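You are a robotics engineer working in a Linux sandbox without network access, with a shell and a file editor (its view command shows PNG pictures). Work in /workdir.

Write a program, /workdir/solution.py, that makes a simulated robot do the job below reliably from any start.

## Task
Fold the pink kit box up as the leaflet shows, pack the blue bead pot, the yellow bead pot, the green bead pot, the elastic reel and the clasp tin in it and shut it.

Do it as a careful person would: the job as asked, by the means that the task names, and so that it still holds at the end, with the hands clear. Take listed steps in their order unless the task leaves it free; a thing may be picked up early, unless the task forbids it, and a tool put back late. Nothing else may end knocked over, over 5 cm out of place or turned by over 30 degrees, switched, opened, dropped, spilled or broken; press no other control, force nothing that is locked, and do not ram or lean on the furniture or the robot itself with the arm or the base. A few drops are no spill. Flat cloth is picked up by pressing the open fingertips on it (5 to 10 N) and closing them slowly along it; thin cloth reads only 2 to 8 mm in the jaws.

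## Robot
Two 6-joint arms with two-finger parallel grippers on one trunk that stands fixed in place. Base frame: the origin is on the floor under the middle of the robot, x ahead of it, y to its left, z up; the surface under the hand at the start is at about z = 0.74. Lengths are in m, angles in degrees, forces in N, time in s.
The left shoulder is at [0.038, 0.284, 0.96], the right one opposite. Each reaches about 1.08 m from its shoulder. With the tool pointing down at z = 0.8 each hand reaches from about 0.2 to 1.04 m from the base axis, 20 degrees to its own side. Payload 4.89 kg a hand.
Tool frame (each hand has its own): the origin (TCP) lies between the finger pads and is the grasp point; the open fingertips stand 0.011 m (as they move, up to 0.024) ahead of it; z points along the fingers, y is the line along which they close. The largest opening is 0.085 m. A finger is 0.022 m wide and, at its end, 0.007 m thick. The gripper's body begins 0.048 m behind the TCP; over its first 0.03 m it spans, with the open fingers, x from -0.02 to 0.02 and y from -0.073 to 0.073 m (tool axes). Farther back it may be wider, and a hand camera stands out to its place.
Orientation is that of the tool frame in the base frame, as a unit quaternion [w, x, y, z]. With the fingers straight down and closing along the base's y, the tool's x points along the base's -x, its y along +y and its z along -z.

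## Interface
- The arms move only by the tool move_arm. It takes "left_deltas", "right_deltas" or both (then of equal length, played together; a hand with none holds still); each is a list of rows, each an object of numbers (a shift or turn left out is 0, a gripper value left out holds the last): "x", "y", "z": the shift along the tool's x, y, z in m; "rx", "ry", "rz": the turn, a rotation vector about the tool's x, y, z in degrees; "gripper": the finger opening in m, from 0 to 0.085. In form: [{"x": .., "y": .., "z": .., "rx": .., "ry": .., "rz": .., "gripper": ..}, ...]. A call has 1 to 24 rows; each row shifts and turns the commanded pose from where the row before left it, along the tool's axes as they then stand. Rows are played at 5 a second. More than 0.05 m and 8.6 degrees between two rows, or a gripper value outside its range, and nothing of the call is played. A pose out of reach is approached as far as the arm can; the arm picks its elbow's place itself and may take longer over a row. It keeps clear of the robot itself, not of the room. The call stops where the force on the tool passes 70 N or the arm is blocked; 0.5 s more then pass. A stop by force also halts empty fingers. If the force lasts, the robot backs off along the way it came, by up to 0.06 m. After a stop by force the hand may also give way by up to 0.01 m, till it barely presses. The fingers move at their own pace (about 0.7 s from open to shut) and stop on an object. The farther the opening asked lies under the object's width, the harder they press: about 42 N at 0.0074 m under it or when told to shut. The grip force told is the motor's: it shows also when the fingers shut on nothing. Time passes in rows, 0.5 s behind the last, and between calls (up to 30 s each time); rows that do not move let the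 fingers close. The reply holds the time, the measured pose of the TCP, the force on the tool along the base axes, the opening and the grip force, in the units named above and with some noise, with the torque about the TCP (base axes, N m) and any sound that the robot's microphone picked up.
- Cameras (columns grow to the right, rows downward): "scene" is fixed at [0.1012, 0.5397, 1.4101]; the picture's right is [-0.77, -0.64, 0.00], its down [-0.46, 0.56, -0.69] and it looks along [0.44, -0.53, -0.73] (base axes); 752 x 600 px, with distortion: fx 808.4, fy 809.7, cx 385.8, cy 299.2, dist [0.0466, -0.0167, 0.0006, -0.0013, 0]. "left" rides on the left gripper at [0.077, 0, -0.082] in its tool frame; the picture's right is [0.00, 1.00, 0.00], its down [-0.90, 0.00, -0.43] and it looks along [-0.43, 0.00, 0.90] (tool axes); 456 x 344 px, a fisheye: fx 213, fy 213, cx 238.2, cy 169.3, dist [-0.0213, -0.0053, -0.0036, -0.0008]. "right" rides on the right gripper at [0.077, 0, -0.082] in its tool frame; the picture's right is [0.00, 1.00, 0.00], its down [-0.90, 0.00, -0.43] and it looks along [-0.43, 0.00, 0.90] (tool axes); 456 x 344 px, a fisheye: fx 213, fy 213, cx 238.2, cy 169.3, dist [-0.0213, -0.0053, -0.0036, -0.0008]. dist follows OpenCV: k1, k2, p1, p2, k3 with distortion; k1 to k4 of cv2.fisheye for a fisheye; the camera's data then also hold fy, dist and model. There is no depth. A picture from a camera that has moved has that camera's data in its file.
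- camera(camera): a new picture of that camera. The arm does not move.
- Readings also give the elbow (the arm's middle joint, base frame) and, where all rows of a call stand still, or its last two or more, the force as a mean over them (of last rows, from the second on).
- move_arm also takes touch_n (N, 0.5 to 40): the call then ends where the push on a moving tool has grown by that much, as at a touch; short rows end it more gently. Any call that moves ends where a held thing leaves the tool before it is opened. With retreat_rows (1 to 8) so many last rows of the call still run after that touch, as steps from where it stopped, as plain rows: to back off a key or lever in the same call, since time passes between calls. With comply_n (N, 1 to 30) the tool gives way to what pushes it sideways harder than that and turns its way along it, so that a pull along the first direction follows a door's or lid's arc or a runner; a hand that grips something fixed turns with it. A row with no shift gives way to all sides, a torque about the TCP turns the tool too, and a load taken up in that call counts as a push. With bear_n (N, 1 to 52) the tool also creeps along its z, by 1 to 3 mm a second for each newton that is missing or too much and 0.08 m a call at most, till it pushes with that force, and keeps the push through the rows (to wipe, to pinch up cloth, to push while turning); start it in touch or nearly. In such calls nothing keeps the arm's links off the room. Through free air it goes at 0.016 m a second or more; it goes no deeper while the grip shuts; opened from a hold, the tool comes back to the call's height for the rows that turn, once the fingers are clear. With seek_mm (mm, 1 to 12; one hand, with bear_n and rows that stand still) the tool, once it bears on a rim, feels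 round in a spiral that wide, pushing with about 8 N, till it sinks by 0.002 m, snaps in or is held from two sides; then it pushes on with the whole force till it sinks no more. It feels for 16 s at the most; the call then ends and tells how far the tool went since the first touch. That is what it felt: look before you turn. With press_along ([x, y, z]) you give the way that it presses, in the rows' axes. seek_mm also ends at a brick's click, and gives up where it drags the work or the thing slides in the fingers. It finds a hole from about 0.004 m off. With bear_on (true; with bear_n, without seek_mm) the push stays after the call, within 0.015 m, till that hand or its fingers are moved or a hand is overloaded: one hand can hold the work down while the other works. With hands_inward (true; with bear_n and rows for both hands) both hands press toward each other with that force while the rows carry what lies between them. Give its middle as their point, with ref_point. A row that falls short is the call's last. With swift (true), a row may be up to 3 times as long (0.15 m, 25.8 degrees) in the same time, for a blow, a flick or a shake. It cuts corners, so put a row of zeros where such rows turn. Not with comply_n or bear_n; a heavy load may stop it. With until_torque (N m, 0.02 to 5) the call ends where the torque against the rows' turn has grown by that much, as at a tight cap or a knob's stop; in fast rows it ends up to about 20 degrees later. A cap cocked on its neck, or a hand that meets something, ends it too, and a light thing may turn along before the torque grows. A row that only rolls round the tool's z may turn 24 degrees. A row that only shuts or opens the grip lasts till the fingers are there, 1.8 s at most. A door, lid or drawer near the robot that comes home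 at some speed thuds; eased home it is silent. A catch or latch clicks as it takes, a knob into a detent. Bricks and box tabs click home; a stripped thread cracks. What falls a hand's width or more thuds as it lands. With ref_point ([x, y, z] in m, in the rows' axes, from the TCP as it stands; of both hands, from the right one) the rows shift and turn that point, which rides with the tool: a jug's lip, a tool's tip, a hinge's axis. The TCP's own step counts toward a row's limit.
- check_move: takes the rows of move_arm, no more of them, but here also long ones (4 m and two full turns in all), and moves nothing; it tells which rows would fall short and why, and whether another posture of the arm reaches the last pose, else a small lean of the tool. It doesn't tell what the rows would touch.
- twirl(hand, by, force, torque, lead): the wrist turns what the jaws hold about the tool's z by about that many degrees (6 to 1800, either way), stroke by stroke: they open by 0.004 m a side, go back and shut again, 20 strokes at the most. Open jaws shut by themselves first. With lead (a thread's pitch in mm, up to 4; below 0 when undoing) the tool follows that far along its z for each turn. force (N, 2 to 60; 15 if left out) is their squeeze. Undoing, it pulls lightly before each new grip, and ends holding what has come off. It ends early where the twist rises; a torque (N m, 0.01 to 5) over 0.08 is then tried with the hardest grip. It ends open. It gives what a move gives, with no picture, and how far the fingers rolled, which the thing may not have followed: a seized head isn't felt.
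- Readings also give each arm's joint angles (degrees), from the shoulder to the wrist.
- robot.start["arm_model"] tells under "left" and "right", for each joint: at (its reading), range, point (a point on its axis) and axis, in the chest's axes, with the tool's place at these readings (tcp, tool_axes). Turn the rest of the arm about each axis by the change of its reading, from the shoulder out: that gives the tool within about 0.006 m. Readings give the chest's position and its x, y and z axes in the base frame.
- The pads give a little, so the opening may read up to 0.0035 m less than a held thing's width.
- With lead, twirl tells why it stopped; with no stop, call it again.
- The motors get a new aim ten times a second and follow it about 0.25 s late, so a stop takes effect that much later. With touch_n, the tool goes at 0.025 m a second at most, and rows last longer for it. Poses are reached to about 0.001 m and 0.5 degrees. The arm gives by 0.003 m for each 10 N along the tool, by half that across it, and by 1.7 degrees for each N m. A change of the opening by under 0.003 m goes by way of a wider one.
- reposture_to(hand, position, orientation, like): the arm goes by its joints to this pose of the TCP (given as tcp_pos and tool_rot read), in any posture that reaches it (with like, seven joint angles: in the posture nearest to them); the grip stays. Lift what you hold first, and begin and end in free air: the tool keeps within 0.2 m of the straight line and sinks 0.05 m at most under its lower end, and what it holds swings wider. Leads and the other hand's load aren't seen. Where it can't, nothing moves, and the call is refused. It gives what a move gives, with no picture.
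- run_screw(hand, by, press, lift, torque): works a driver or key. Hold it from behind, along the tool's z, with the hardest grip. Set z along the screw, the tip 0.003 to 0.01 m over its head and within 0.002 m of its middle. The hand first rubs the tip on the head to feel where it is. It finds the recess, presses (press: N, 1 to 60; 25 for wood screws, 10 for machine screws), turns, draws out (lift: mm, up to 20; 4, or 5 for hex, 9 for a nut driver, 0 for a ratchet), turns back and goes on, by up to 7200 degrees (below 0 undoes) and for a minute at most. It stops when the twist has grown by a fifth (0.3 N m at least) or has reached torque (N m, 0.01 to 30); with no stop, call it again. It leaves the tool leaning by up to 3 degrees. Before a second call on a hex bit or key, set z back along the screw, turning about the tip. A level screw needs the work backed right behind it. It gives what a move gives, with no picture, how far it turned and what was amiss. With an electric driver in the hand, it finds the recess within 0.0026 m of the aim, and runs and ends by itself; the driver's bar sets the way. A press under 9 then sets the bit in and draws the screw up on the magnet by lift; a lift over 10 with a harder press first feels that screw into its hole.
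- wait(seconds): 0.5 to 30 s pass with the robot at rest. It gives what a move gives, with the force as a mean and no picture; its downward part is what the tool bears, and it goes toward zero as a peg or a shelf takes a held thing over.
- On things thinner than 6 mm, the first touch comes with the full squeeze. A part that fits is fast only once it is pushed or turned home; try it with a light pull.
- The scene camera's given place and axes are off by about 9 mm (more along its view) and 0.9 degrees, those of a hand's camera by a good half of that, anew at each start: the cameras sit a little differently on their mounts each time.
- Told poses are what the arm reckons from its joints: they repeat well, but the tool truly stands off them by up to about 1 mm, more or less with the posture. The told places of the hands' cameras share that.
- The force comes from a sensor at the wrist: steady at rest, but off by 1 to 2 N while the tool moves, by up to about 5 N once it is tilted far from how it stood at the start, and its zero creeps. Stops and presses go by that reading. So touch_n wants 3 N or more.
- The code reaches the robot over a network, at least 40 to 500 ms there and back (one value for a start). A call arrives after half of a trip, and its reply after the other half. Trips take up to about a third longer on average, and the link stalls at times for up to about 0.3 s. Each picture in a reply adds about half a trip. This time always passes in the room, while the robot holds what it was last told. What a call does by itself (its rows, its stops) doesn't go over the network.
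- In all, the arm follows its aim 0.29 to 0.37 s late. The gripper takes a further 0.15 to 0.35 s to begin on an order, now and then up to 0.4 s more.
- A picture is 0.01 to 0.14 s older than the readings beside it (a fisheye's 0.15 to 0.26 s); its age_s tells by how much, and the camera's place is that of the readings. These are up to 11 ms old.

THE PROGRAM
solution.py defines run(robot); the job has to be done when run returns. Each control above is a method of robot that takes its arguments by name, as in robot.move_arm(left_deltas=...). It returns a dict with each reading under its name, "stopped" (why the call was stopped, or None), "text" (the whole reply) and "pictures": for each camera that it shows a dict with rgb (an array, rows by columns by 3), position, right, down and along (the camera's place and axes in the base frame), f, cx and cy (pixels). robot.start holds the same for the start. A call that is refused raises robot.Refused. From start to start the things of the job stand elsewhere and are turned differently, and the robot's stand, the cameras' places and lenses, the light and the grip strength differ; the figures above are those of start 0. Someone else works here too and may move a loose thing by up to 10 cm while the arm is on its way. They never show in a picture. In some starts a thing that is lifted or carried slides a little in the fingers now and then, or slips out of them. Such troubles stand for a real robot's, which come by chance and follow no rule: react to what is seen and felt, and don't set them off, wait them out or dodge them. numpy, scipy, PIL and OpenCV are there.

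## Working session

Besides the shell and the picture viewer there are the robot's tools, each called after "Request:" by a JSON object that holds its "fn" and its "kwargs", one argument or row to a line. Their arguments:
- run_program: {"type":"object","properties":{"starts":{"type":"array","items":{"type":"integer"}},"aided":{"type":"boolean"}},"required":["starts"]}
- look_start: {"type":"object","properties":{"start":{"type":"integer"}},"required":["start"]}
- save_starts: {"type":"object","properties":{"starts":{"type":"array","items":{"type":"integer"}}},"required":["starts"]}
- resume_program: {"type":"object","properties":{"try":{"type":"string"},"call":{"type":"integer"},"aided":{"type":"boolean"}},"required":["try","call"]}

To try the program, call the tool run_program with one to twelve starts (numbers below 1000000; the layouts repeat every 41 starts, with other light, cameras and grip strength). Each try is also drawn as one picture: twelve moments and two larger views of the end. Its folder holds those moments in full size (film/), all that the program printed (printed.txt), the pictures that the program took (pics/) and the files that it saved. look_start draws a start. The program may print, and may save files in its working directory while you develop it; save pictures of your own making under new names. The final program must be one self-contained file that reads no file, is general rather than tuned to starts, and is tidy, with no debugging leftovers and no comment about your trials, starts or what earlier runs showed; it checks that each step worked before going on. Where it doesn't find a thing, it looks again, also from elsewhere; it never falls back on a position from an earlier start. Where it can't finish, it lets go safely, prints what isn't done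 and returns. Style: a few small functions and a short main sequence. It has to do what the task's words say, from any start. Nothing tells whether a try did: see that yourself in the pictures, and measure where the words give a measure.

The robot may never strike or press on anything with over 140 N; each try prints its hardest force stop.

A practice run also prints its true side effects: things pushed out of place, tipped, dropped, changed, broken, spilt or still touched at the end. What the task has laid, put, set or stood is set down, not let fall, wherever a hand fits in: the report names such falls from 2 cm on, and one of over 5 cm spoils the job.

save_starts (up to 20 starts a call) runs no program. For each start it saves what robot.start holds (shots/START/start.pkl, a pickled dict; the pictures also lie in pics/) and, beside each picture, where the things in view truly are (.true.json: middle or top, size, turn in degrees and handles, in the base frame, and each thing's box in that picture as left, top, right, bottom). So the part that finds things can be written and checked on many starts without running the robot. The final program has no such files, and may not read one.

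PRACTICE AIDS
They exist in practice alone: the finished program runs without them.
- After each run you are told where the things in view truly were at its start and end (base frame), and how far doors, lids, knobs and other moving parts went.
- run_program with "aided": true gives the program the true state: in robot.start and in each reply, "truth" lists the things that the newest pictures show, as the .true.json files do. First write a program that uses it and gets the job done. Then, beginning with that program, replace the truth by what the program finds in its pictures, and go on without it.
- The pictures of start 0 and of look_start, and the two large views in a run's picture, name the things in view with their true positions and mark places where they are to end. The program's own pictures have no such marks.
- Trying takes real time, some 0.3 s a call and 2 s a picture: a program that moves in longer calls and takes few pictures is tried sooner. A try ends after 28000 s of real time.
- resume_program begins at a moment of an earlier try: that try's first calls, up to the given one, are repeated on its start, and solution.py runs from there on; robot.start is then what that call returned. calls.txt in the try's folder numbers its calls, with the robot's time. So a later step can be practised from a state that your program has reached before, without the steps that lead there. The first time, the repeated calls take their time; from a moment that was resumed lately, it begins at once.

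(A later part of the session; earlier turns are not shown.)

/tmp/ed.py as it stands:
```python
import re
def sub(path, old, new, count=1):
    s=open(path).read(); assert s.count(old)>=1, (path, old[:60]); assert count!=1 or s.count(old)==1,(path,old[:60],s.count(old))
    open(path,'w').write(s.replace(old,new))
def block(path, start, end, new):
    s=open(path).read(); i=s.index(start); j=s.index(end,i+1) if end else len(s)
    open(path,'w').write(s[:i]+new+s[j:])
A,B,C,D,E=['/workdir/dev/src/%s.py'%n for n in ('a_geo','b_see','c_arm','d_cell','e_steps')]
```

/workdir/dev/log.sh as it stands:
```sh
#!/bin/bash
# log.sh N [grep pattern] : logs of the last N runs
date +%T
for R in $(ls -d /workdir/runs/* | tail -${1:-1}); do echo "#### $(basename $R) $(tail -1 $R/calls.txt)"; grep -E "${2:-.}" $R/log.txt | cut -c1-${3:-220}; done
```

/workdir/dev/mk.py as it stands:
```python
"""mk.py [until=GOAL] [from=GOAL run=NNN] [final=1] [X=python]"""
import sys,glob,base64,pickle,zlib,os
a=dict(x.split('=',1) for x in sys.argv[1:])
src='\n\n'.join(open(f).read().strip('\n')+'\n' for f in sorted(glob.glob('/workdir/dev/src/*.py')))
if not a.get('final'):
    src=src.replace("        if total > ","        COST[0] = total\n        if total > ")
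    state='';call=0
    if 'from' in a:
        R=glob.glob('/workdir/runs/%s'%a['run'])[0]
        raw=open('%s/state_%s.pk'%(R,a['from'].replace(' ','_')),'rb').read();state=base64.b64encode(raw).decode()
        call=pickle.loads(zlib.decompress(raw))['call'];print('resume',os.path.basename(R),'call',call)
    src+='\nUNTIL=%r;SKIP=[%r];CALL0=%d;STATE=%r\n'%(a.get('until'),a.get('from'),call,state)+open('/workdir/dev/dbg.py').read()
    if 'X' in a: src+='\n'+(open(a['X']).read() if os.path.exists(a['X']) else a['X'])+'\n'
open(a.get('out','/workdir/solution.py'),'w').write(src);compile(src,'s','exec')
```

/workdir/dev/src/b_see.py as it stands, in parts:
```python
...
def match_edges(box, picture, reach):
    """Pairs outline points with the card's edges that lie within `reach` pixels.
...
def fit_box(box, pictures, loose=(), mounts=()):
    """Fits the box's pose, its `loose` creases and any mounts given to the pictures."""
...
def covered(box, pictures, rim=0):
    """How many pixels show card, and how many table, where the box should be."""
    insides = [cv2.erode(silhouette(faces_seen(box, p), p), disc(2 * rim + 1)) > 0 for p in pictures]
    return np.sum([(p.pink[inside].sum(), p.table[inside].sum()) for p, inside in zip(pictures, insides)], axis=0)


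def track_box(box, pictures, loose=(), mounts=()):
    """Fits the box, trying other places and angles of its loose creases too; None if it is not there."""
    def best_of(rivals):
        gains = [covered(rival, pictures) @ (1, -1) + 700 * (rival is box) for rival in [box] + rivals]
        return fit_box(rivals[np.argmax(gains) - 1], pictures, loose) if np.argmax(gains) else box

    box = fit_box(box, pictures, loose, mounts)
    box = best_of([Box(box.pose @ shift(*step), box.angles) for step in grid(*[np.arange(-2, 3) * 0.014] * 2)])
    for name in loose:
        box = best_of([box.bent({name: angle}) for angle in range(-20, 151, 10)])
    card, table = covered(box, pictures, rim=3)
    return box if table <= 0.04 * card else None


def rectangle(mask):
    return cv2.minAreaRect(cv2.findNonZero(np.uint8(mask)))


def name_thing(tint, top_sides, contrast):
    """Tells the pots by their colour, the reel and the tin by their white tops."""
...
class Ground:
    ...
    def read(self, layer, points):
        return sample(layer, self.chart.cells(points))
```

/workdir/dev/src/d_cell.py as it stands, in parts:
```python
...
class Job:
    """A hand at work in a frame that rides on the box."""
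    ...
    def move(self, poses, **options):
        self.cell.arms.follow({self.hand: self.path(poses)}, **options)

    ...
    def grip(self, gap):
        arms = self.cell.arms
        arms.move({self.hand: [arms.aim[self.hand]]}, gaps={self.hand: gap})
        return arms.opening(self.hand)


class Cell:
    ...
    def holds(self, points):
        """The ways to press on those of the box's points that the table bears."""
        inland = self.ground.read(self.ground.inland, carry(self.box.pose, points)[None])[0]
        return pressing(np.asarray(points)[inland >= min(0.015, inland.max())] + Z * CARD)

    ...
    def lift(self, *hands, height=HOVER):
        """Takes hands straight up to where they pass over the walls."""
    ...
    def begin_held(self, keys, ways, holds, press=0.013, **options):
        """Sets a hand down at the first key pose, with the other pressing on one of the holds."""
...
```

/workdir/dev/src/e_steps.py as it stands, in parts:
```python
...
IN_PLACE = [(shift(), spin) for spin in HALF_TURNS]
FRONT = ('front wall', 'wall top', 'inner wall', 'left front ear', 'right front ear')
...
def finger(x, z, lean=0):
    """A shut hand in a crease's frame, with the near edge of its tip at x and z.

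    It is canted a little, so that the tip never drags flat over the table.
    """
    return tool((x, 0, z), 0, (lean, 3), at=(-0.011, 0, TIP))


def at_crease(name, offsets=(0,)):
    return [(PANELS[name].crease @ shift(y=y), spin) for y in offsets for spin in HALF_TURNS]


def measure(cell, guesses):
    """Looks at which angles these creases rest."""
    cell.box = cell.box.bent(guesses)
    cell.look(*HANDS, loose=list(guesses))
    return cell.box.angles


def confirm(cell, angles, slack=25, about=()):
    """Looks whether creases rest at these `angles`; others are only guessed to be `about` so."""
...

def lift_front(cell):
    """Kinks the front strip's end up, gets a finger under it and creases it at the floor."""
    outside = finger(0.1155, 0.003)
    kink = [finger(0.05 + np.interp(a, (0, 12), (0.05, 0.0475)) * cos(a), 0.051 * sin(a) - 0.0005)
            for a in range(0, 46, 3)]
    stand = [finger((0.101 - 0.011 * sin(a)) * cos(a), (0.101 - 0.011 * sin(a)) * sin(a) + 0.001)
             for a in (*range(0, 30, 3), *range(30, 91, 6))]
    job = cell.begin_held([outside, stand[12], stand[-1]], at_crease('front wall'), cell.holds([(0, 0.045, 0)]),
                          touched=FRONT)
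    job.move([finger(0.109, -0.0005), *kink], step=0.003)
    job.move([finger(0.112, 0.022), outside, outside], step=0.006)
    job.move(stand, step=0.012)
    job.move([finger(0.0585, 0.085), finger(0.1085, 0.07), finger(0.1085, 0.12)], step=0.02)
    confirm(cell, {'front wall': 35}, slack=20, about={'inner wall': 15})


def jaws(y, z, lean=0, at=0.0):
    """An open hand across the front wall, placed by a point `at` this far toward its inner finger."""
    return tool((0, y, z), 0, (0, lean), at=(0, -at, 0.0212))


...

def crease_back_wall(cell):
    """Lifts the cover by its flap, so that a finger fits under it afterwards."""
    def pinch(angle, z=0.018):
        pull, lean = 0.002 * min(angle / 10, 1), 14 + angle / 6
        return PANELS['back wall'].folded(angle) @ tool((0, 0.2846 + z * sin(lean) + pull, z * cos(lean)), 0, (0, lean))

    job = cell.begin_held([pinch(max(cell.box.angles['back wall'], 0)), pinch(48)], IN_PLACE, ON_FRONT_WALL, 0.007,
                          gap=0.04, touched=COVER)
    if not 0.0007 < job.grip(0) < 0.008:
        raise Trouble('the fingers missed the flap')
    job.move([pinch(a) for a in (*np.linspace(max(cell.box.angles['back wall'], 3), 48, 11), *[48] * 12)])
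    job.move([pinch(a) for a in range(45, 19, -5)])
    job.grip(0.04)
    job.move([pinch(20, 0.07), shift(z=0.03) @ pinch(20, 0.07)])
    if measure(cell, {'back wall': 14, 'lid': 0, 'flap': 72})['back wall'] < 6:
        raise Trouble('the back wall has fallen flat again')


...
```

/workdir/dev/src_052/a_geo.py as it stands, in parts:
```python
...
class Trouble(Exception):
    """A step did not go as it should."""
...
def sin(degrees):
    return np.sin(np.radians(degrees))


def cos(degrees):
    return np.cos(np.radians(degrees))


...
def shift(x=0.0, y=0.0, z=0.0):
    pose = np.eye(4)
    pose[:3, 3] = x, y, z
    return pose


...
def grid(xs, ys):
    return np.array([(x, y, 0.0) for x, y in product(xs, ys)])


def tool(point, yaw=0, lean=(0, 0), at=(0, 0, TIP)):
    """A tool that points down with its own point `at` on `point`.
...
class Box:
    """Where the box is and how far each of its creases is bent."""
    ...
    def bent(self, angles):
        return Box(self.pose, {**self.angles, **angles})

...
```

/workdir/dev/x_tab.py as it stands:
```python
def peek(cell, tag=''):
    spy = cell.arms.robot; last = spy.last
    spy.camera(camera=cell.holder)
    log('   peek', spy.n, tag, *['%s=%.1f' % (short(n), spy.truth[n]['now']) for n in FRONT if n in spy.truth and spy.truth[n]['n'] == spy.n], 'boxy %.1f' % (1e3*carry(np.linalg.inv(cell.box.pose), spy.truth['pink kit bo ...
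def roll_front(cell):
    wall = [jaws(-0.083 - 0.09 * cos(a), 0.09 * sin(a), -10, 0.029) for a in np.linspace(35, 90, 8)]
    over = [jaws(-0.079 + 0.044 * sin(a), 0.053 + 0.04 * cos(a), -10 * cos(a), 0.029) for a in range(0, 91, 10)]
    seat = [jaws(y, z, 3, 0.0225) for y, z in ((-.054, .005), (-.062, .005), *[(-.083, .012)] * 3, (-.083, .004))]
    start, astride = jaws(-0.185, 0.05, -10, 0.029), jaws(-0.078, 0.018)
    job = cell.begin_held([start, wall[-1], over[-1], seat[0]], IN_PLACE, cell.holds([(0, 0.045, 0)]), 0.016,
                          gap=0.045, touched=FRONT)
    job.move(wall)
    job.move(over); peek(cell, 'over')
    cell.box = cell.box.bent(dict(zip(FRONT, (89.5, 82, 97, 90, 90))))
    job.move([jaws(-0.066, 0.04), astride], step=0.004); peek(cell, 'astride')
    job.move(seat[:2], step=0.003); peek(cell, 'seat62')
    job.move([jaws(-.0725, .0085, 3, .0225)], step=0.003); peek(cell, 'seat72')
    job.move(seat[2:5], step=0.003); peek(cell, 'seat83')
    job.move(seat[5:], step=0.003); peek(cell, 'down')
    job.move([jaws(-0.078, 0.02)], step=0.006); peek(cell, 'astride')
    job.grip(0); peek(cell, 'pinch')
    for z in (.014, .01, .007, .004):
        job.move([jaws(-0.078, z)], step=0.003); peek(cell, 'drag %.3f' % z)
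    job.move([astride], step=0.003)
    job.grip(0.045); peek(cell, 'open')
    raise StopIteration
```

```bash
cd /workdir && bash dev/log.sh 1
```

```text
19:26:25
#### 057_start5 151 294.6 s camera
== inner wall rolled over  call 116 t 252 real 0
  116 choose left spin 0 at [0. 0.] | other tip [0.9 4.  0.6] lean [-17.  10.] yaw -30 | cost 7.3 (0.3s)
  120 look err[ 0.3 -0.1  0.2] fw=35/33 iw=22/18 rs=86/88 rfe=88/89 rbe=88/88 ls=86/88 lfe=88/? lbe=88/85
   peek 126 over fw=90.5 wt=27.1 iw=66.8 lfe=90.1 rfe=90.1 boxy 0.1 l F[-1.3 -0.9  3.2] g0.0464 r F[ 8.3  5.6 46.2] g0.0000
   peek 128 astride fw=89.0 wt=23.4 iw=123.5 lfe=89.5 rfe=89.5 boxy 0.1 l F[-0.9  1.   2.8] g0.0456 r F[ 8.3  5.4 46.5] g0.0000
   peek 130 seat62 fw=90.1 wt=19.6 iw=132.6 lfe=89.6 rfe=89.6 boxy 0.1 l F[-2.3  9.6 -6.1] g0.0471 r F[ 7.9  4.  46.5] g0.0000
   peek 132 seat72 fw=90.6 wt=30.4 iw=131.7 lfe=89.8 rfe=89.8 boxy -2.9 l F[ -1.8  16.4 -12.4] g0.0479 r F[ 3.5 -5.6 43.5] g0.0000
   peek 134 seat83 fw=90.7 wt=53.9 iw=124.4 lfe=90.0 rfe=90.0 boxy -3.9 l F[-1.  12.3 -7.9] g0.0475 r F[ 2.7 -7.  43. ] g0.0000
   peek 136 down fw=90.6 wt=57.9 iw=121.4 lfe=90.0 rfe=90.0 boxy -3.9 l F[0.6 7.1 5. ] g0.0471 r F[ 3.2 -7.3 43.2] g0.0000
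   peek 138 astride fw=86.3 wt=39.6 iw=105.0 lfe=89.4 rfe=89.4 boxy -3.9 l F[ 0.1 -0.2  1. ] g0.0456 r F[ 2.7 -6.9 42.9] g0.0000
   peek 140 pinch fw=90.6 wt=55.8 iw=123.0 lfe=90.0 rfe=90.0 boxy -2.9 l F[ -0.1 -13.3   1.8] g0.0095 r F[ 1.9 -4.1 43.5] g0.0000
   peek 142 drag 0.014 fw=90.6 wt=58.6 iw=120.8 lfe=90.0 rfe=90.0 boxy -2.9 l F[  3.7 -13.7  17.3] g0.0091 r F[ 1.4 -3.2 42.9] g0.0000
   peek 144 drag 0.010 fw=90.5 wt=59.3 iw=120.1 lfe=90.0 rfe=90.0 boxy -2.9 l F[  4.8 -15.3  26.4] g0.0091 r F[ 1.3 -2.8 43. ] g0.0000
   peek 146 drag 0.007 fw=90.5 wt=60.0 iw=119.5 lfe=90.0 rfe=90.0 boxy -2.9 l F[  5.  -16.1  35. ] g0.0091 r F[ 1.2 -2.2 42.9] g0.0000
   peek 148 drag 0.004 fw=90.5 wt=60.4 iw=119.1 lfe=90.0 rfe=90.0 boxy -1.9 l F[  4.9 -16.1  34.2] g0.0091 r F[ 1.2 -1.9 42.4] g0.0000
   peek 151 open fw=87.7 wt=46.6 iw=106.4 lfe=89.5 rfe=89.5 boxy -1.9 l F[-0.4  0.6  0.9] g0.0452 r F[ 2.1 -1.5 43.3] g0.0000
end real 67 19:24:46
```

```bash
cd /workdir && python3 - <<'EOF'
exec(open('/tmp/ed.py').read())
P='dev/x_tab.py'
block(P,"    wall = [","    seat = [","""    wall = [jaws(-0.083 - r * cos(a), r * sin(a), -10, 0.029) for a, r in zip(np.linspace(35, 86, 8), [.09] * 5 + [.08, .07, .06])]
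    over = [jaws(y, z, lean, 0.029) for y, z, lean in ((-.076, .059, -10), (-.06, .056, -7), (-.035, .053, 0))]
""")
sub(P,"""    job.move(wall)
    job.move(over); peek(cell, 'over')""","""    job.move(wall); peek(cell, 'wall')
    for o in over: job.move([o], step=0.004); peek(cell, 'over')""")
block(P,"    for z in (.014","    job.grip(0.045)","")
EOF
python3 dev/mk.py from="inner wall rolled over" run=052_start5 X=dev/x_tab.py
```

```text
resume 052_start5 call 116
```

Request:
{"fn": "resume_program", "kwargs": {
  "try": "052_start5",
  "call": 116,
  "aided": true
}}

```text
start 5: the program ran to its end; ended at 293 s after 31 calls; force stops 0; side effects: kit box is still touched; kit box inner is still touched; picture: runs/058_start5/film.png
truly, at the start (base frame, m): pink kit box middle [0.329, 0.001, 0.741], turned -178.0 degrees; bead pot middle [0.538, 0.217, 0.748], turned -121.0 degrees; pink kit box inside top [0.329, -0.001, 0.743], turned -178.0 degrees; bead pot middle [0.54, 0.302, 0.748], turned 74.0 degrees; bead pot middle [0.548, -0.155, 0.748], turned 107.0 degrees; elastic reel middle [0.553, 0.075, 0.748], turned -115.0 degrees; clasp tin middle [0.521, -0.085, 0.748], turned -1.0 degrees; pink kit box left lid wing middle [0.427, -0.208, 0.741], turned to 0.0 degrees (shut 90.0, open 0.0); pink kit box left back ear middle [0.433, -0.102, 0.741], turned to 0.0 degrees (shut 90.0, open 0.0); pink kit box lid middle [0.335, -0.207, 0.741], turned to -0.0 degrees (shut 90.0, open 0.0); pink kit box left front ear middle [0.427, 0.111, 0.741], turned to -0.0 degrees (shut 90.0, open 0.0); pink kit box lid flap middle [0.338, -0.304, 0.741], turned to -0.0 degrees (shut 90.0, open 0.0); leaflet middle [0.738, 0.024, 0.873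], turned -85.0 degrees; orange t-shirt middle [0.437, 0.474, 0.77], its own corners (two of the hem, then the upper outer ends) [[0.455, 0.466, 0.745], [0.421, 0.525, 0.745], [0.399, 0.561, 0.749], [0.503, 0.401, 0.745]], the middle of its top edge [0.437, 0.589, 0.745], 24% lying open; pink kit box back wall middle [0.332, -0.106, 0.741], turned to -0.0 degrees (shut 90.0, open 0.0); pink kit box left side middle [0.43, 0.004, 0.741], turned to -0.0 degrees (shut 90.0, open 0.0)
truly, at the end (base frame, m): pink kit box middle [0.356, 0.031, 0.741], turned -180.0 degrees; bead pot middle [0.538, 0.217, 0.748], turned -121.0 degrees; pink kit box inside top [0.356, 0.03, 0.743], turned -180.0 degrees; bead pot middle [0.54, 0.302, 0.748], turned 74.0 degrees; bead pot middle [0.548, -0.155, 0.748], turned 107.0 degrees; elastic reel middle [0.553, 0.075, 0.748], turned -115.0 degrees; clasp tin middle [0.521, -0.085, 0.748], turned -1.0 degrees; pink kit box inner wall middle [0.355, 0.099, 0.789], turned to 103.8 degrees (shut 90.0, open 0.0); pink kit box wall top middle [0.355, 0.123, 0.794], turned to 17.5 degrees (shut 90.0, open 0.0); pink kit box front wall middle [0.355, 0.118, 0.766], turned to 78.5 degrees (shut 90.0, open 0.0); pink kit box right front ear middle [0.307, 0.11, 0.768], turned to 88.7 degrees (shut 90.0, open 0.0); pink kit box left front ear middle [0.403, 0.111, 0.767], turned to 88.7 degrees (shut 90.0, open 0.0); pink kit box right back ear middle [0.307, -0.048, 0.767], turned to 87.9 degrees (shut 90.0, open 0.0); pink kit box left back ear middle [0.406, -0.049, 0.767], turned to 85.3 degrees (shut 90.0, open 0.0); pink kit box back wall middle [0.357, -0.075, 0.741], turned to 0.4 degrees (shut 90.0, open 0.0); pink kit box right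 side middle [0.279, 0.031, 0.767], turned to 87.9 degrees (shut 90.0, open 0.0)
truly, parts that move: pink kit box left lid wing turns from 90 (shut) to 0 (open) degrees: 0 at the start, 0 to 0 on the way, 0 at the end; pink kit box left back ear turns from 90 (shut) to 0 (open) degrees: 0 at the start, 0 to 85.3 on the way, 85.3 at the end; pink kit box lid turns from 90 (shut) to 0 (open) degrees: -0 at the start, -0 to -0 on the way, -0 at the end; pink kit box left front ear turns from 90 (shut) to 0 (open) degrees: -0 at the start, -0 to 90.1 on the way, 88.7 at the end; pink kit box lid flap turns from 90 (shut) to 0 (open) degrees: -0 at the start, -0 to -0 on the way, -0 at the end; pink kit box back wall turns from 90 (shut) to 0 (open) degrees: -0 at the start, -0 to 0.4 on the way, 0.4 at the end; pink kit box left side turns from 90 (shut) to 0 (open) degrees: -0 at the start, -0 to 87.9 on the way, 87.9 at the end; pink kit box right back ear turns from 90 (shut) to 0 (open) degrees: 88 at the start, 87.9 to 88 on the way, 87.9 at the end
```

```bash
cd /workdir && bash dev/log.sh 1
```

```text
19:28:47
#### 058_start5 147 293.4 s camera
== inner wall rolled over  call 116 t 252 real 0
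  116 choose left spin 0 at [0. 0.] | other tip [0.9 4.  0.6] lean [-17.  10.] yaw -30 | cost 7.3 (0.2s)
  120 look err[ 0.3 -0.2  0.2] fw=35/33 iw=22/18 rs=86/88 rfe=88/89 rbe=88/88 ls=86/88 lfe=88/? lbe=88/85
   peek 125 wall fw=87.2 wt=4.0 iw=22.9 lfe=89.3 rfe=89.3 boxy 0.2 l F[-0.8 -2.3  1.8] g0.0452 r F[ 9.2  4.9 46.4] g0.0000
   peek 127 over fw=90.5 wt=6.7 iw=24.0 lfe=90.1 rfe=90.1 boxy 0.2 l F[-1.3 -3.6  2.7] g0.0464 r F[ 9.2  5.2 46.9] g0.0000
   peek 129 over fw=90.6 wt=11.7 iw=32.1 lfe=90.1 rfe=90.1 boxy 0.2 l F[ 0.7 -5.1  1.3] g0.0483 r F[ 8.6  5.9 46.7] g0.0000
   peek 131 over fw=90.5 wt=24.5 iw=42.2 lfe=90.1 rfe=90.1 boxy 0.2 l F[ 0.1 -3.7  2.5] g0.0498 r F[ 8.1  5.9 47. ] g0.0000
   peek 133 astride fw=77.9 wt=21.1 iw=100.1 lfe=88.3 rfe=88.5 boxy 0.2 l F[-0.4  6.6  5.9] g0.0532 r F[ 7.9  5.  46.9] g0.0000
   peek 135 seat62 fw=74.4 wt=19.6 iw=101.0 lfe=88.3 rfe=88.3 boxy 0.2 l F[-1.6  5.7  6.4] g0.0551 r F[ 7.5  4.4 46.6] g0.0000
   peek 137 seat72 fw=61.1 wt=19.2 iw=100.4 lfe=87.4 rfe=87.4 boxy 0.2 l F[0.4 1.8 5.2] g0.0540 r F[ 7.2  3.9 46.4] g0.0000
   peek 139 seat83 fw=52.3 wt=18.9 iw=101.9 lfe=86.8 rfe=86.8 boxy 0.2 l F[-0.3  2.9  7.3] g0.0536 r F[ 7.6  4.2 46.2] g0.0000
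   peek 141 down fw=52.9 wt=18.7 iw=103.2 lfe=88.7 rfe=88.9 boxy 0.2 l F[ 1.8 -1.1 17.4] g0.0551 r F[ 6.7  4.5 46.3] g0.0000
   peek 143 astride fw=79.8 wt=18.7 iw=99.9 lfe=88.8 rfe=89.2 boxy 0.2 l F[-0.4 -0.6  4. ] g0.0521 r F[ 6.9  4.1 45.7] g0.0000
   peek 145 pinch fw=78.8 wt=17.5 iw=105.3 lfe=88.7 rfe=88.6 boxy 0.2 l F[ 0.3 -0.5  5.2] g0.0464 r F[ 6.6  3.7 45.2] g0.0000
   peek 147 open fw=78.5 wt=17.5 iw=103.8 lfe=88.7 rfe=88.7 boxy 0.2 l F[-0.9 -0.9  3.6] g0.0517 r F[ 6.7  3.5 45.6] g0.0000
end real 80 19:26:55
```

```bash
cd /workdir && python3 - <<'EOF'
exec(open('/tmp/ed.py').read())
P='dev/x_tab.py'
block(P,"    wall = [","    seat = [","""    wall = [jaws(-0.083 - 0.085 * cos(a), 0.085 * sin(a), -10, 0.029) for a in np.linspace(35, 85, 8)]
    over = [jaws(-0.079 + 0.044 * sin(a), 0.053 + 0.035 * cos(a), -10 * cos(a), 0.029) for a in range(0, 91, 10)]
""")
sub(P,"""    for o in over: job.move([o], step=0.004); peek(cell, 'over')""","""    job.move(over[:5]); peek(cell, 'over'); job.move(over[5:]); peek(cell, 'over')""")
sub(P,"    spy.camera(camera=cell.holder)","    spy.camera(camera=cell.holder or 'left')")
open(P,'a').write('''
def lift_front(cell):
    outside = finger(0.1155, 0.003)
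    kink = [finger(0.05 + np.interp(a, (0, 12), (0.05, 0.0475)) * cos(a), 0.051 * sin(a) - 0.0005)
            for a in range(0, 46, 3)]
    stand = [finger((0.101 - 0.011 * sin(a)) * cos(a), (0.101 - 0.011 * sin(a)) * sin(a) + 0.001)
             for a in (*range(0, 30, 3), *range(30, 91, 6))]
    curl = [finger(-0.021 * sin(a), 0.052 + 0.019 * cos(a)) for a in range(0, 91, 10)]
    job = cell.begin_held([outside, stand[12], stand[-1], curl[-1]], at_crease('front wall'), cell.holds([(0, 0.045, 0)]),
                          touched=FRONT)
    job.move([finger(0.109, -0.0005), *kink], step=0.003)
    job.move([finger(0.112, 0.022), outside, outside], step=0.006)
    job.move(stand, step=0.012); peek(cell, 'stand')
    for c in (curl[:1], curl[1:4], curl[4:7], curl[7:]): job.move(c, step=0.006); peek(cell, 'curl')
    job.move([finger(0, 0.08), finger(0.0585, 0.07), finger(0.1085, 0.07), finger(0.1085, 0.12)], step=0.012); peek(cell, 'rest')
    confirm(cell, {'front wall': 38}, slack=20, about={'wall top': 25, 'inner wall': 20})
''')
EOF
python3 dev/mk.py from="front wall up" run=052_start5 X=dev/x_tab.py
```

```text
resume 052_start5 call 103
```

Request:
{"fn": "resume_program", "kwargs": {
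  "try": "052_start5",
  "call": 103,
  "aided": true
}}

```text
start 5: the program ran to its end; ended at 409 s after 123 calls; force stops 0; side effects: kit box is still touched; kit box inner is still touched; picture: runs/059_start5/film.png
truly, at the start (base frame, m): pink kit box middle [0.329, 0.001, 0.741], turned -178.0 degrees; bead pot middle [0.538, 0.217, 0.748], turned -121.0 degrees; pink kit box inside top [0.329, -0.001, 0.743], turned -178.0 degrees; bead pot middle [0.54, 0.302, 0.748], turned 74.0 degrees; bead pot middle [0.548, -0.155, 0.748], turned 107.0 degrees; elastic reel middle [0.553, 0.075, 0.748], turned -115.0 degrees; clasp tin middle [0.521, -0.085, 0.748], turned -1.0 degrees; pink kit box left lid wing middle [0.427, -0.208, 0.741], turned to 0.0 degrees (shut 90.0, open 0.0); pink kit box left back ear middle [0.433, -0.102, 0.741], turned to 0.0 degrees (shut 90.0, open 0.0); pink kit box lid middle [0.335, -0.207, 0.741], turned to -0.0 degrees (shut 90.0, open 0.0); pink kit box left front ear middle [0.427, 0.111, 0.741], turned to -0.0 degrees (shut 90.0, open 0.0); pink kit box lid flap middle [0.338, -0.304, 0.741], turned to -0.0 degrees (shut 90.0, open 0.0); leaflet middle [0.738, 0.024, 0.873], turned -85.0 degrees; orange t-shirt middle [0.437, 0.474, 0.77], its own corners (two of the hem, then the upper outer ends) [[0.455, 0.466, 0.745], [0.421, 0.525, 0.745], [0.399, 0.561, 0.749], [0.503, 0.401, 0.745]], the middle of its top edge [0.437, 0.589, 0.745], 24% lying open; pink kit box back wall middle [0.332, -0.106, 0.741], turned to -0.0 degrees (shut 90.0, open 0.0); pink kit box left side middle [0.43, 0.004, 0.741], turned to -0.0 degrees (shut 90.0, open 0.0)
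truly, at the end (base frame, m): pink kit box middle [0.359, 0.042, 0.741], turned -178.0 degrees; bead pot middle [0.538, 0.217, 0.748], turned -121.0 degrees; pink kit box inside top [0.359, 0.04, 0.743], turned -178.0 degrees; bead pot middle [0.54, 0.302, 0.748], turned 74.0 degrees; bead pot middle [0.548, -0.155, 0.748], turned 107.0 degrees; elastic reel middle [0.553, 0.075, 0.748], turned -115.0 degrees; clasp tin middle [0.521, -0.085, 0.748], turned -1.0 degrees; pink kit box inner wall middle [0.356, 0.151, 0.757], turned to 81.1 degrees (shut 90.0, open 0.0); pink kit box front wall middle [0.356, 0.148, 0.741], turned to -0.1 degrees (shut 90.0, open 0.0); pink kit box right front ear middle [0.308, 0.119, 0.768], turned to 88.7 degrees (shut 90.0, open 0.0); pink kit box left front ear middle [0.405, 0.123, 0.768], turned to 86.7 degrees (shut 90.0, open 0.0); pink kit box right back ear middle [0.311, -0.039, 0.768], turned to 87.7 degrees (shut 90.0, open 0.0); pink kit box left back ear middle [0.411, -0.037, 0.767], turned to 85.1 degrees (shut 90.0, open 0.0); pink kit box wall top middle [0.355, 0.174, 0.745], turned to 79.3 degrees (shut 90.0, open 0.0); pink kit box back wall middle [0.362, -0.065, 0.741], turned to 0.4 degrees (shut 90.0, open 0.0); pink kit box right side middle [0.281, 0.039, 0.767], turned to 86.8 degrees (shut 90.0, open 0.0)
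truly, parts that move: pink kit box left lid wing turns from 90 (shut) to 0 (open) degrees: 0 at the start, 0 to 0 on the way, 0 at the end; pink kit box left back ear turns from 90 (shut) to 0 (open) degrees: 0 at the start, -29.9 to 164.9 on the way, 85.1 at the end; pink kit box lid turns from 90 (shut) to 0 (open) degrees: -0 at the start, -0 to -0 on the way, 0 at the end; pink kit box left front ear turns from 90 (shut) to 0 (open) degrees: -0 at the start, -29.9 to 167 on the way, 86.7 at the end; pink kit box lid flap turns from 90 (shut) to 0 (open) degrees: -0 at the start, -0 to -0 on the way, -0 at the end; pink kit box back wall turns from 90 (shut) to 0 (open) degrees: -0 at the start, -0 to 0.8 on the way, 0.4 at the end; pink kit box left side turns from 90 (shut) to 0 (open) degrees: -0 at the start, -0 to 147.2 on the way, 87.5 at the end; pink kit box inner wall turns from 90 (shut) to 0 (open) degrees: -0 at the start, -0 to 96.4 on the way, 81.1 at the end
inner wall rolled over: stopped in row 3 (left hand): the held thing left the tool; the commanded pose is now the measured one
inner wall rolled over: the box does not look as it should
inner wall rolled over: stopped in row 4 (left hand): the held thing left the tool; the commanded pose is now the measured one
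inner wall rolled over: stopped in row 3 (left hand): the held thing left the tool; the commanded pose is now the measured one
```

```bash
cd /workdir && bash dev/log.sh 1
```

```text
19:43:08
#### 059_start5 226 409.3 s camera
== front wall up  call 103 t 222 real 0
  104 choose left spin 0 at [ 0.  -8.2] | other tip [1.2 4.5 0.7] lean [-20.   0.] yaw -32 | cost 4.5 (0.2s)
  107 look err[0.8 0.4 0.1] rs=86/88 rfe=88/89 rbe=88/88 ls=86/88 lfe=88/? lbe=88/85
   peek 114 stand fw=73.0 wt=9.6 iw=33.8 rfe=88.6 boxy 1.6 l F[ 0.4 -2.   2.1] g0.0000 r F[ 3.3  8.5 32.2] g0.0000
   peek 116 curl fw=84.4 wt=5.6 iw=26.6 lfe=89.1 rfe=89.1 boxy 1.6 l F[ 0.1 -1.7  2.4] g0.0000 r F[ 3.1  8.6 31.9] g0.0000
   peek 118 curl fw=90.6 wt=11.7 iw=31.8 lfe=90.1 rfe=90.1 boxy 1.6 l F[-0.4 -5.5  3.2] g0.0000 r F[ 2.6  8.8 31.9] g0.0000
   peek 120 curl fw=90.7 wt=36.3 iw=36.4 lfe=93.8 rfe=94.1 boxy 1.6 l F[-0.6 -4.5  4.7] g0.0000 r F[ 2.9  8.4 31.6] g0.0000
   peek 122 curl fw=90.7 wt=62.5 iw=28.3 lfe=93.8 rfe=94.1 boxy 1.6 l F[ 0.7 -4.5 11.2] g0.0000 r F[ 2.8  7.7 31.6] g0.0000
   peek 124 rest wt=29.2 iw=18.8 lfe=86.5 rfe=88.7 boxy 0.6 l F[ 0.5 -0.3 -0.3] g0.0000 r F[ 2.6  7.3 31.7] g0.0000
  126 look err[-0.5  0.9  0.4] moved[-2.2  1.5  0.3] fw=56/? wt=19/29 iw=16/19 lfe=88/86
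== inner wall rolled over  call 126 t 259 real 83
  126 choose left spin 0 at [0. 0.] | other tip [0.9 4.  0.6] lean [-17.  10.] yaw -30 | cost 6.4 (0.3s)
  130 look err[ 0.1 16.9  0.3] moved[ 0.7 16.  -0.1] fw=38/49
   peek 135 wall fw=74.0 wt=33.7 iw=20.1 lfe=87.9 rfe=88.6 boxy -16.9 l F[ 0.4 -1.4  1. ] g0.0452 r F[ 8.2  4.7 46.3] g0.0000
   peek 137 over fw=89.3 wt=40.0 iw=23.9 lfe=89.5 rfe=89.5 boxy -16.9 l F[-0.3 -1.1  0.5] g0.0452 r F[ 7.8  3.8 45.5] g0.0000
   peek 139 over fw=77.5 wt=69.1 iw=34.2 lfe=88.3 rfe=88.7 boxy -16.9 l F[ 1.4 -0.2  5.9] g0.0456 r F[ 7.9  4.  44.7] g0.0000
   peek 141 astride fw=88.0 wt=96.3 iw=36.4 lfe=89.5 rfe=89.5 boxy -16.9 l F[-0.4  2.7  8.3] g0.0498 r F[ 7.4  3.9 44.9] g0.0000
   peek 143 seat62 fw=88.0 wt=96.4 iw=40.1 lfe=89.5 rfe=89.5 boxy -17.9 l F[-0.3 19.8  8. ] g0.0521 r F[ 6.3  0.7 43.9] g0.0000
   peek 145 seat72 fw=86.8 wt=86.3 iw=49.0 lfe=89.4 rfe=89.4 boxy -19.9 l F[-2.8 14.9 -0.1] g0.0688 r F[ 4.9 -4.6 42.8] g0.0000
   peek 147 seat83 fw=84.3 wt=59.5 iw=77.8 lfe=89.3 rfe=89.3 boxy -21.9 l F[-3.1 21.2 -1.6] g0.0760 r F[ 4.5 -9.5 42.3] g0.0000
   peek 149 down fw=90.5 wt=71.9 iw=94.3 lfe=90.2 rfe=90.2 boxy -21.9 l F[ 1.1 -3.6  2.4] g0.0604 r F[ 3.8 -9.3 40.8] g0.0000
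  [150] ['roll_front'] stopped in row 3 (left hand): the held thing left the tool; the commanded pose is now the measured one
PRINT inner wall rolled over: stopped in row 3 (left hand): the held thing left the tool; the commanded pose is now the measured one
  154 look err[ -0.3 -34.4  -0.2] moved[ -1.1 -61.3   0.5] fw=95/51 wt=91/55 iw=100/51
  154 choose left spin 0 at [0. 0.] | other tip [0.9 4.  0.6] lean [-17.  10.] yaw -30 | cost 14.5 (0.3s)
  157 lookFAIL err[ -0.3 -34.4  -0.2]
PRINT inner wall rolled over: the box does not look as it should
  160 look err[ -0.3 -10.8  -0.2] moved[-0.  23.7  0.1] fw=67/51 iw=96/51 rfe=78/89 lfe=69/87
  160 choose left spin 0 at [0. 0.] | other tip [0.9 4.  0.6] lean [-17.  10.] yaw -30 | cost 22.2 (0.3s)
  163 look err[-0.1 -3.7  0.1] moved[0.2 7.  0.3]
   peek 168 wall fw=51.1 wt=54.9 iw=50.6 lfe=86.5 boxy 3.7 l F[ 0.1 -1.1 -0.1] g0.0456 r F[ 9.3  6.7 48.7] g0.0000
   peek 170 over fw=51.1 wt=54.9 iw=50.6 lfe=86.5 rfe=88.6 boxy 3.7 l F[-0.5 -0.3  0.1] g0.0456 r F[ 9.3  6.5 48.8] g0.0000
   peek 172 over fw=48.9 wt=62.1 iw=55.7 lfe=86.5 rfe=88.6 boxy 3.7 l F[ 0.7 -0.1  1.4] g0.0456 r F[ 9.4  6.1 48.5] g0.0000
   peek 174 astride fw=52.5 wt=65.0 iw=55.1 lfe=89.9 rfe=92.1 boxy 3.8 l F[-0.6  1.   7.4] g0.0536 r F[ 8.5  6.2 48.7] g0.0000
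  [175] ['roll_front'] stopped in row 4 (left hand): the held thing left the tool; the commanded pose is now the measured one
PRINT inner wall rolled over: stopped in row 4 (left hand): the held thing left the tool; the commanded pose is now the measured one
  179 look err[-0.7 -1.7 -0. ] moved[-1.6  2.  -0.2] fw=40/40 wt=63/55 iw=93/51 rfe=90/89 lfe=90/86
  179 choose left spin 0 at [0. 0.] | other tip [0.9 4.  0.6] lean [-17.  10.] yaw -30 | cost 30.4 (0.3s)
  182 look err[-0.8 -2.1  0.1]
   peek 187 wall fw=40.0 wt=54.8 iw=50.5 lfe=86.5 boxy 2.1 l F[-0.  -0.5 -0.4] g0.0448 r F[ 9.9  6.8 49.5] g0.0000
   peek 189 over fw=40.0 wt=54.8 iw=50.5 lfe=86.5 rfe=88.7 boxy 2.1 l F[-0.7 -0.8  0.1] g0.0448 r F[ 9.6  6.1 48.6] g0.0000
   peek 191 over fw=39.8 wt=62.7 iw=58.2 lfe=86.5 rfe=88.7 boxy 2.1 l F[-1.2  0.   1. ] g0.0448 r F[ 9.2  5.5 48.9] g0.0000
   peek 193 astride fw=52.4 wt=70.7 iw=49.2 lfe=122.3 rfe=122.8 boxy 2.1 l F[-1.3 -1.7  6.4] g0.0536 r F[ 9.2  5.3 48.6] g0.0000
  [194] ['roll_front'] stopped in row 3 (left hand): the held thing left the tool; the commanded pose is now the measured one
PRINT inner wall rolled over: stopped in row 3 (left hand): the held thing left the tool; the commanded pose is now the measured one
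  198 look err[-0.5 -1.7  0.1] wt=57/55 iw=72/51
  198 choose left spin 0 at [0. 0.] | other tip [0.9 4.  0.6] lean [-17.  10.] yaw -30 | cost 38.4 (0.3s)
  201 look err[-0.3 -1.   0.3]
   peek 206 wall fw=41.0 wt=54.8 iw=50.5 lfe=86.5 boxy 1.0 l F[-0.3 -0.8  0.4] g0.0452 r F[10.4  6.4 49.3] g0.0000
   peek 208 over fw=41.0 wt=54.8 iw=50.5 lfe=86.5 rfe=88.7 boxy 1.0 l F[-0.6 -0.3  0.1] g0.0452 r F[ 9.6  6.7 49.1] g0.0000
   peek 210 over fw=40.2 wt=61.4 iw=57.8 lfe=86.5 rfe=88.7 boxy 1.0 l F[ 0.3 -0.   1.3] g0.0452 r F[ 9.1  6.  49. ] g0.0000
   peek 212 astride fw=50.9 wt=70.4 iw=49.7 lfe=118.6 rfe=118.9 boxy 1.0 l F[-1.6 -1.4  5. ] g0.0528 r F[ 8.6  5.9 48. ] g0.0000
   peek 214 seat62 fw=45.8 wt=69.6 iw=52.0 lfe=107.0 rfe=107.1 boxy 0.0 l F[-0.4 -1.2  4.7] g0.0540 r F[ 8.8  5.5 48. ] g0.0000
   peek 216 seat72 fw=31.8 wt=69.7 iw=54.7 lfe=90.4 rfe=90.5 boxy 0.1 l F[-0.  -0.5  4.2] g0.0532 r F[ 8.2  5.7 47.9] g0.0000
   peek 218 seat83 fw=-0.1 wt=72.1 iw=73.3 lfe=85.1 rfe=85.4 boxy 0.1 l F[-0.6  0.1  2.3] g0.0483 r F[ 8.   5.5 48.2] g0.0000
   peek 220 down fw=-0.1 wt=80.0 iw=81.9 lfe=85.3 rfe=85.4 boxy 0.1 l F[-1.7 -0.5  4.4] g0.0483 r F[ 7.7  5.4 47.7] g0.0000
   peek 222 astride fw=7.2 wt=86.2 iw=77.5 lfe=89.4 rfe=89.4 boxy 0.1 l F[-0.1 -2.2  1.6] g0.0460 r F[ 7.7  5.1 48.2] g0.0000
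   peek 224 pinch fw=12.9 wt=88.4 iw=82.5 lfe=94.8 rfe=94.7 boxy 0.1 l F[ 0.1 -0.3  1.5] g0.0000 r F[ 7.4  5.2 48. ] g0.0000
   peek 226 open fw=-0.1 wt=79.3 iw=81.1 lfe=86.7 rfe=88.7 boxy 0.1 l F[-0.5  0.4  2. ] g0.0456 r F[ 7.4  5.2 47.7] g0.0000
end real 364 19:36:33
```

```bash
cd /workdir
python3 - <<'EOF'
exec(open('/tmp/ed.py').read())
import shutil; shutil.copy('/workdir/dev/src_052/d_cell.py', D)
block(B,'def track_box(','def rectangle','''def track_box(box, pictures, loose=(), mounts=()):
    """Fits the box, trying other places and angles of its loose creases too; None if it is not there."""
    def edges_met(rival):
        return sum(len(line) for picture in pictures for _, line, *_ in match_edges(rival, picture, 2))

    def best_of(rivals):
        gains = [covered(rival, pictures) @ (1, -1) + 700 * (rival is box) for rival in [box] + rivals]
        return fit_box(rivals[np.argmax(gains) - 1], pictures, loose) if np.argmax(gains) else box

    box = fit_box(box, pictures, loose, mounts)
    for name in loose:
        box = best_of([box.bent({name: angle}) for angle in range(-20, 151, 10)])
    moved = best_of([Box(box.pose @ shift(*step), box.angles) for step in grid(*[np.arange(-2, 3) * 0.014] * 2)])
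    box = max(box, moved, key=edges_met)
    card, table = covered(box, pictures, rim=3)
    return box if table <= 0.04 * card else None


''')
block(E,'def lift_front(','def crease_back_wall','''def lift_front(cell):
    """Kinks the front strip's end up, gets a finger under it, stands it up and curls it over."""
    outside = finger(0.1155, 0.003)
    kink = [finger(0.05 + np.interp(a, (0, 12), (0.05, 0.0475)) * cos(a), 0.051 * sin(a) - 0.0005)
            for a in range(0, 46, 3)]
    stand = [finger((0.101 - 0.011 * sin(a)) * cos(a), (0.101 - 0.011 * sin(a)) * sin(a) + 0.001)
             for a in (*range(0, 30, 3), *range(30, 91, 6))]
    curl = [finger(-0.021 * sin(a), 0.052 + 0.019 * cos(a)) for a in range(0, 81, 10)]
    curl += [finger(-0.055, 0.052), finger(-0.052, 0.03)]
    job = cell.begin_held([outside, stand[12], stand[-1], curl[-1]], at_crease('front wall'),
                          cell.holds([(0, 0.045, 0)]), touched=FRONT)
    job.move([finger(0.109, -0.0005), *kink], step=0.003)
    job.move([finger(0.112, 0.022), outside, outside], step=0.006)
    job.move(stand, step=0.012)
    job.move(curl, step=0.007)
    job.move([finger(-0.052, 0.06), finger(0.02, 0.11), finger(0.08, 0.12)], step=0.012)
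    if measure(cell, {'front wall': 48, 'wall top': 48, 'inner wall': 20})['front wall'] < 20:
        raise Trouble('the front wall has not come up')


def roll_front(cell):
    """Rolls the inner wall over the front ears and clicks its tabs into the floor."""
    gap = 0.045

    def jaws(y, z, lean=0, side=-1):
        """An open hand across the front wall, with its outer or its inner fingertip at y and z."""
        return tool((0, y, z), 0, (0, lean), at=(0, -side * gap / 2, 0.0212))

    wall = [jaws(-0.185, 0.033, -30), jaws(-0.11, 0.033, -30), jaws(-0.084, 0.043, -30)]
    over = [jaws(-0.084, 0.043, lean) for lean in range(-25, 1, 5)]
    seat = [jaws(y, z, 3, 1) for y, z in ((-.054, .005), (-.062, .005), *[(-.083, .012)] * 3, (-.083, .004))]
    astride = jaws(-0.1, 0.018)
    job = cell.begin_held([wall[0], wall[-1], over[-1], seat[0]], IN_PLACE, cell.holds([(0, 0.045, 0)]), 0.016,
                          gap=gap, touched=FRONT)
    job.move(wall, step=0.008)
    job.move(over)
    job.move([jaws(-0.086, 0.03), astride], step=0.004)
    for _ in range(3):
        job.move(seat, step=0.003)
        job.move([astride], step=0.006)
        if cell.arms.clicks >= 2:
            break
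    cell.lift(job.hand)
    cell.box = cell.box.bent(dict(zip(FRONT, (89.5, 82, 97, 90, 90))))
    if cell.arms.clicks < 2:
        confirm(cell, {'front wall': 89.5}, slack=15)


''')
P='dev/x_tab.py'
block(P,'def roll_front',None,'''
def mv(self, poses, _jm=Job.move, **o):
    parts = [poses[:2], poses[2:5], poses[5:]] if len(poses) == 6 and o else [poses]
    for p in parts:
        try: _jm(self, p, **o)
        finally: peek(self.cell)
Job.move = mv
def let_go(cell): raise StopIteration
''')
EOF
python3 dev/mk.py from="front wall up" run=052_start5 X=dev/x_tab.py until="right wing in"
```

```text
resume 052_start5 call 103
```

Request:
{"fn": "resume_program", "kwargs": {
  "try": "052_start5",
  "call": 103,
  "aided": true
}}

```text
start 5: the program ran to its end; ended at 294 s after 41 calls; force stops 0; side effects: kit box is still touched; picture: runs/060_start5/film.png
truly, at the start (base frame, m): pink kit box middle [0.329, 0.001, 0.741], turned -178.0 degrees; bead pot middle [0.538, 0.217, 0.748], turned -121.0 degrees; pink kit box inside top [0.329, -0.001, 0.743], turned -178.0 degrees; bead pot middle [0.54, 0.302, 0.748], turned 74.0 degrees; bead pot middle [0.548, -0.155, 0.748], turned 107.0 degrees; elastic reel middle [0.553, 0.075, 0.748], turned -115.0 degrees; clasp tin middle [0.521, -0.085, 0.748], turned -1.0 degrees; pink kit box left lid wing middle [0.427, -0.208, 0.741], turned to 0.0 degrees (shut 90.0, open 0.0); pink kit box left back ear middle [0.433, -0.102, 0.741], turned to 0.0 degrees (shut 90.0, open 0.0); pink kit box lid middle [0.335, -0.207, 0.741], turned to -0.0 degrees (shut 90.0, open 0.0); pink kit box left front ear middle [0.427, 0.111, 0.741], turned to -0.0 degrees (shut 90.0, open 0.0); pink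 kit box lid flap middle [0.338, -0.304, 0.741], turned to -0.0 degrees (shut 90.0, open 0.0); leaflet middle [0.738, 0.024, 0.873], turned -85.0 degrees; orange t-shirt middle [0.437, 0.474, 0.77], its own corners (two of the hem, then the upper outer ends) [[0.455, 0.466, 0.745], [0.421, 0.525, 0.745], [0.399, 0.561, 0.749], [0.503, 0.401, 0.745]], the middle of its top edge [0.437, 0.589, 0.745], 24% lying open; pink kit box back wall middle [0.332, -0.106, 0.741], turned to -0.0 degrees (shut 90.0, open 0.0); pink kit box left side middle [0.43, 0.004, 0.741], turned to -0.0 degrees (shut 90.0, open 0.0)
truly, at the end (base frame, m): pink kit box middle [0.357, 0.032, 0.741], turned -179.0 degrees; bead pot middle [0.538, 0.217, 0.748], turned -121.0 degrees; pink kit box inside top [0.357, 0.03, 0.743], turned -179.0 degrees; bead pot middle [0.54, 0.302, 0.748], turned 74.0 degrees; bead pot middle [0.548, -0.155, 0.748], turned 107.0 degrees; elastic reel middle [0.553, 0.075, 0.748], turned -115.0 degrees; clasp tin middle [0.521, -0.085, 0.748], turned -1.0 degrees; pink kit box right back ear middle [0.309, -0.048, 0.766], turned to 87.9 degrees (shut 90.0, open 0.0); pink kit box left back ear middle [0.406, -0.048, 0.766], turned to 85.3 degrees (shut 90.0, open 0.0); pink kit box back wall middle [0.358, -0.075, 0.742], turned to 0.4 degrees (shut 90.0, open 0.0); pink kit box wall top middle [0.356, 0.111, 0.792], turned to 80.9 degrees (shut 90.0, open 0.0); pink kit box right side middle [0.28, 0.031, 0.767], turned to 89.9 degrees (shut 90.0, open 0.0); pink kit box left side middle [0.433, 0.033, 0.767], turned to 89.9 degrees (shut 90.0, open 0.0); pink kit box inner wall middle [0.356, 0.107, 0.768], turned to 98.2 degrees (shut 90.0, open 0.0);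 pink kit box front wall middle [0.356, 0.114, 0.767], turned to 89.5 degrees (shut 90.0, open 0.0); pink kit box right front ear middle [0.309, 0.11, 0.767], turned to 89.6 degrees (shut 90.0, open 0.0)
truly, parts that move: pink kit box left lid wing turns from 90 (shut) to 0 (open) degrees: 0 at the start, 0 to 0 on the way, 0 at the end; pink kit box left back ear turns from 90 (shut) to 0 (open) degrees: 0 at the start, 0 to 85.3 on the way, 85.3 at the end; pink kit box lid turns from 90 (shut) to 0 (open) degrees: -0 at the start, -0 to -0 on the way, -0 at the end; pink kit box left front ear turns from 90 (shut) to 0 (open) degrees: -0 at the start, -0 to 91.1 on the way, 90 at the end; pink kit box lid flap turns from 90 (shut) to 0 (open) degrees: -0 at the start, -0 to -0 on the way, -0 at the end; pink kit box back wall turns from 90 (shut) to 0 (open) degrees: -0 at the start, -0 to 0.4 on the way, 0.4 at the end; pink kit box left side turns from 90 (shut) to 0 (open) degrees: -0 at the start, -0 to 90 on the way, 89.9 at the end; pink kit box right back ear turns from 90 (shut) to 0 (open) degrees: 88 at the start, 87.9 to 88 on the way, 87.9 at the end
```

```bash
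cd /workdir && bash dev/log.sh 1
```

```text
19:46:16
#### 060_start5 144 293.8 s move_arm
== front wall up  call 103 t 222 real 0
  104 choose left spin 0 at [ 0.  -8.2] | other tip [1.1 4.  0.6] lean [-10.  17.] yaw 2 | cost 7.6 (0.3s)
  107 look err[0.8 0.7 0.2] rs=86/88 rfe=88/89 rbe=88/88 ls=86/88 lfe=88/? lbe=88/85
   peek 112  fw=-0.2 wt=7.8 iw=44.9 rfe=88.6 boxy 2.3 l F[  2.1 -14.9  13. ] g0.0000 r F[ 4.  12.2 31.4] g0.0000
   peek 114  fw=1.0 wt=0.6 iw=18.9 rfe=88.6 boxy 2.3 l F[-0.1 -0.3  0.5] g0.0000 r F[ 3.4  9.6 30.9] g0.0000
   peek 116  fw=70.3 wt=11.0 iw=38.6 rfe=88.6 boxy 1.3 l F[-0.4 -1.9  1.6] g0.0000 r F[ 2.5  8.1 30.7] g0.0000
   peek 118  fw=90.2 wt=92.3 iw=39.5 lfe=91.1 rfe=91.6 boxy 1.3 l F[0.4 0.3 3.5] g0.0000 r F[ 2.1  8.2 30.7] g0.0000
   peek 120  wt=46.0 iw=19.7 lfe=86.5 rfe=88.7 boxy 1.3 l F[ 0.5 -0.  -0.1] g0.0000 r F[ 2.   7.5 30.6] g0.0000
  122 look err[ 0.9 -0.4 -0.3] moved[-1.9  0.9  0.5] fw=49/? wt=47/46 iw=19/20 lfe=88/86
== inner wall rolled over  call 122 t 257 real 52
  122 choose left spin 0 at [0. 0.] | other tip [0.6 3.5 0.7] lean [-10.  17.] yaw -28 | cost 7.3 (0.3s)
  126 look err[ 0.5 -0.1 -0.6] fw=49/49
   peek 131  fw=90.1 wt=53.1 iw=22.2 lfe=89.7 rfe=89.7 boxy 0.1 l F[-0.2 -3.4 -0.6] g0.0460 r F[ 7.   4.2 41.2] g0.0000
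   peek 133  fw=90.5 wt=74.9 iw=30.3 rfe=90.0 boxy 0.1 l F[-0.3 -3.3  2.4] g0.0460 r F[ 5.9  1.6 40.7] g0.0000
   peek 135  fw=88.3 wt=93.2 iw=52.3 rfe=89.8 boxy 0.1 l F[-0.7  3.4  0.4] g0.0456 r F[ 5.8  2.  40.8] g0.0000
   peek 137  fw=88.8 wt=96.5 iw=62.9 rfe=89.5 boxy 0.1 l F[-1.1  8.1 -3.9] g0.0460 r F[ 5.6  1.1 40.5] g0.0000
   peek 139  fw=89.9 wt=71.7 iw=108.4 rfe=89.6 boxy -1.9 l F[-1.7 15.3 -8.2] g0.0471 r F[ 4.4 -4.1 38.9] g0.0000
  [140] ['roll_front', 'mv'] heard: click, click
   peek 141  fw=89.6 wt=80.9 iw=99.5 rfe=89.6 boxy -1.9 l F[ 0.7 10.4  7.6] g0.0471 r F[ 4.2 -3.9 38.9] g0.0000
   peek 143  fw=89.5 wt=80.9 iw=98.2 rfe=89.6 boxy -1.9 l F[-0.3 -0.7  0.4] g0.0448 r F[ 4.2 -3.9 39. ] g0.0000
end real 99 19:44:12
```

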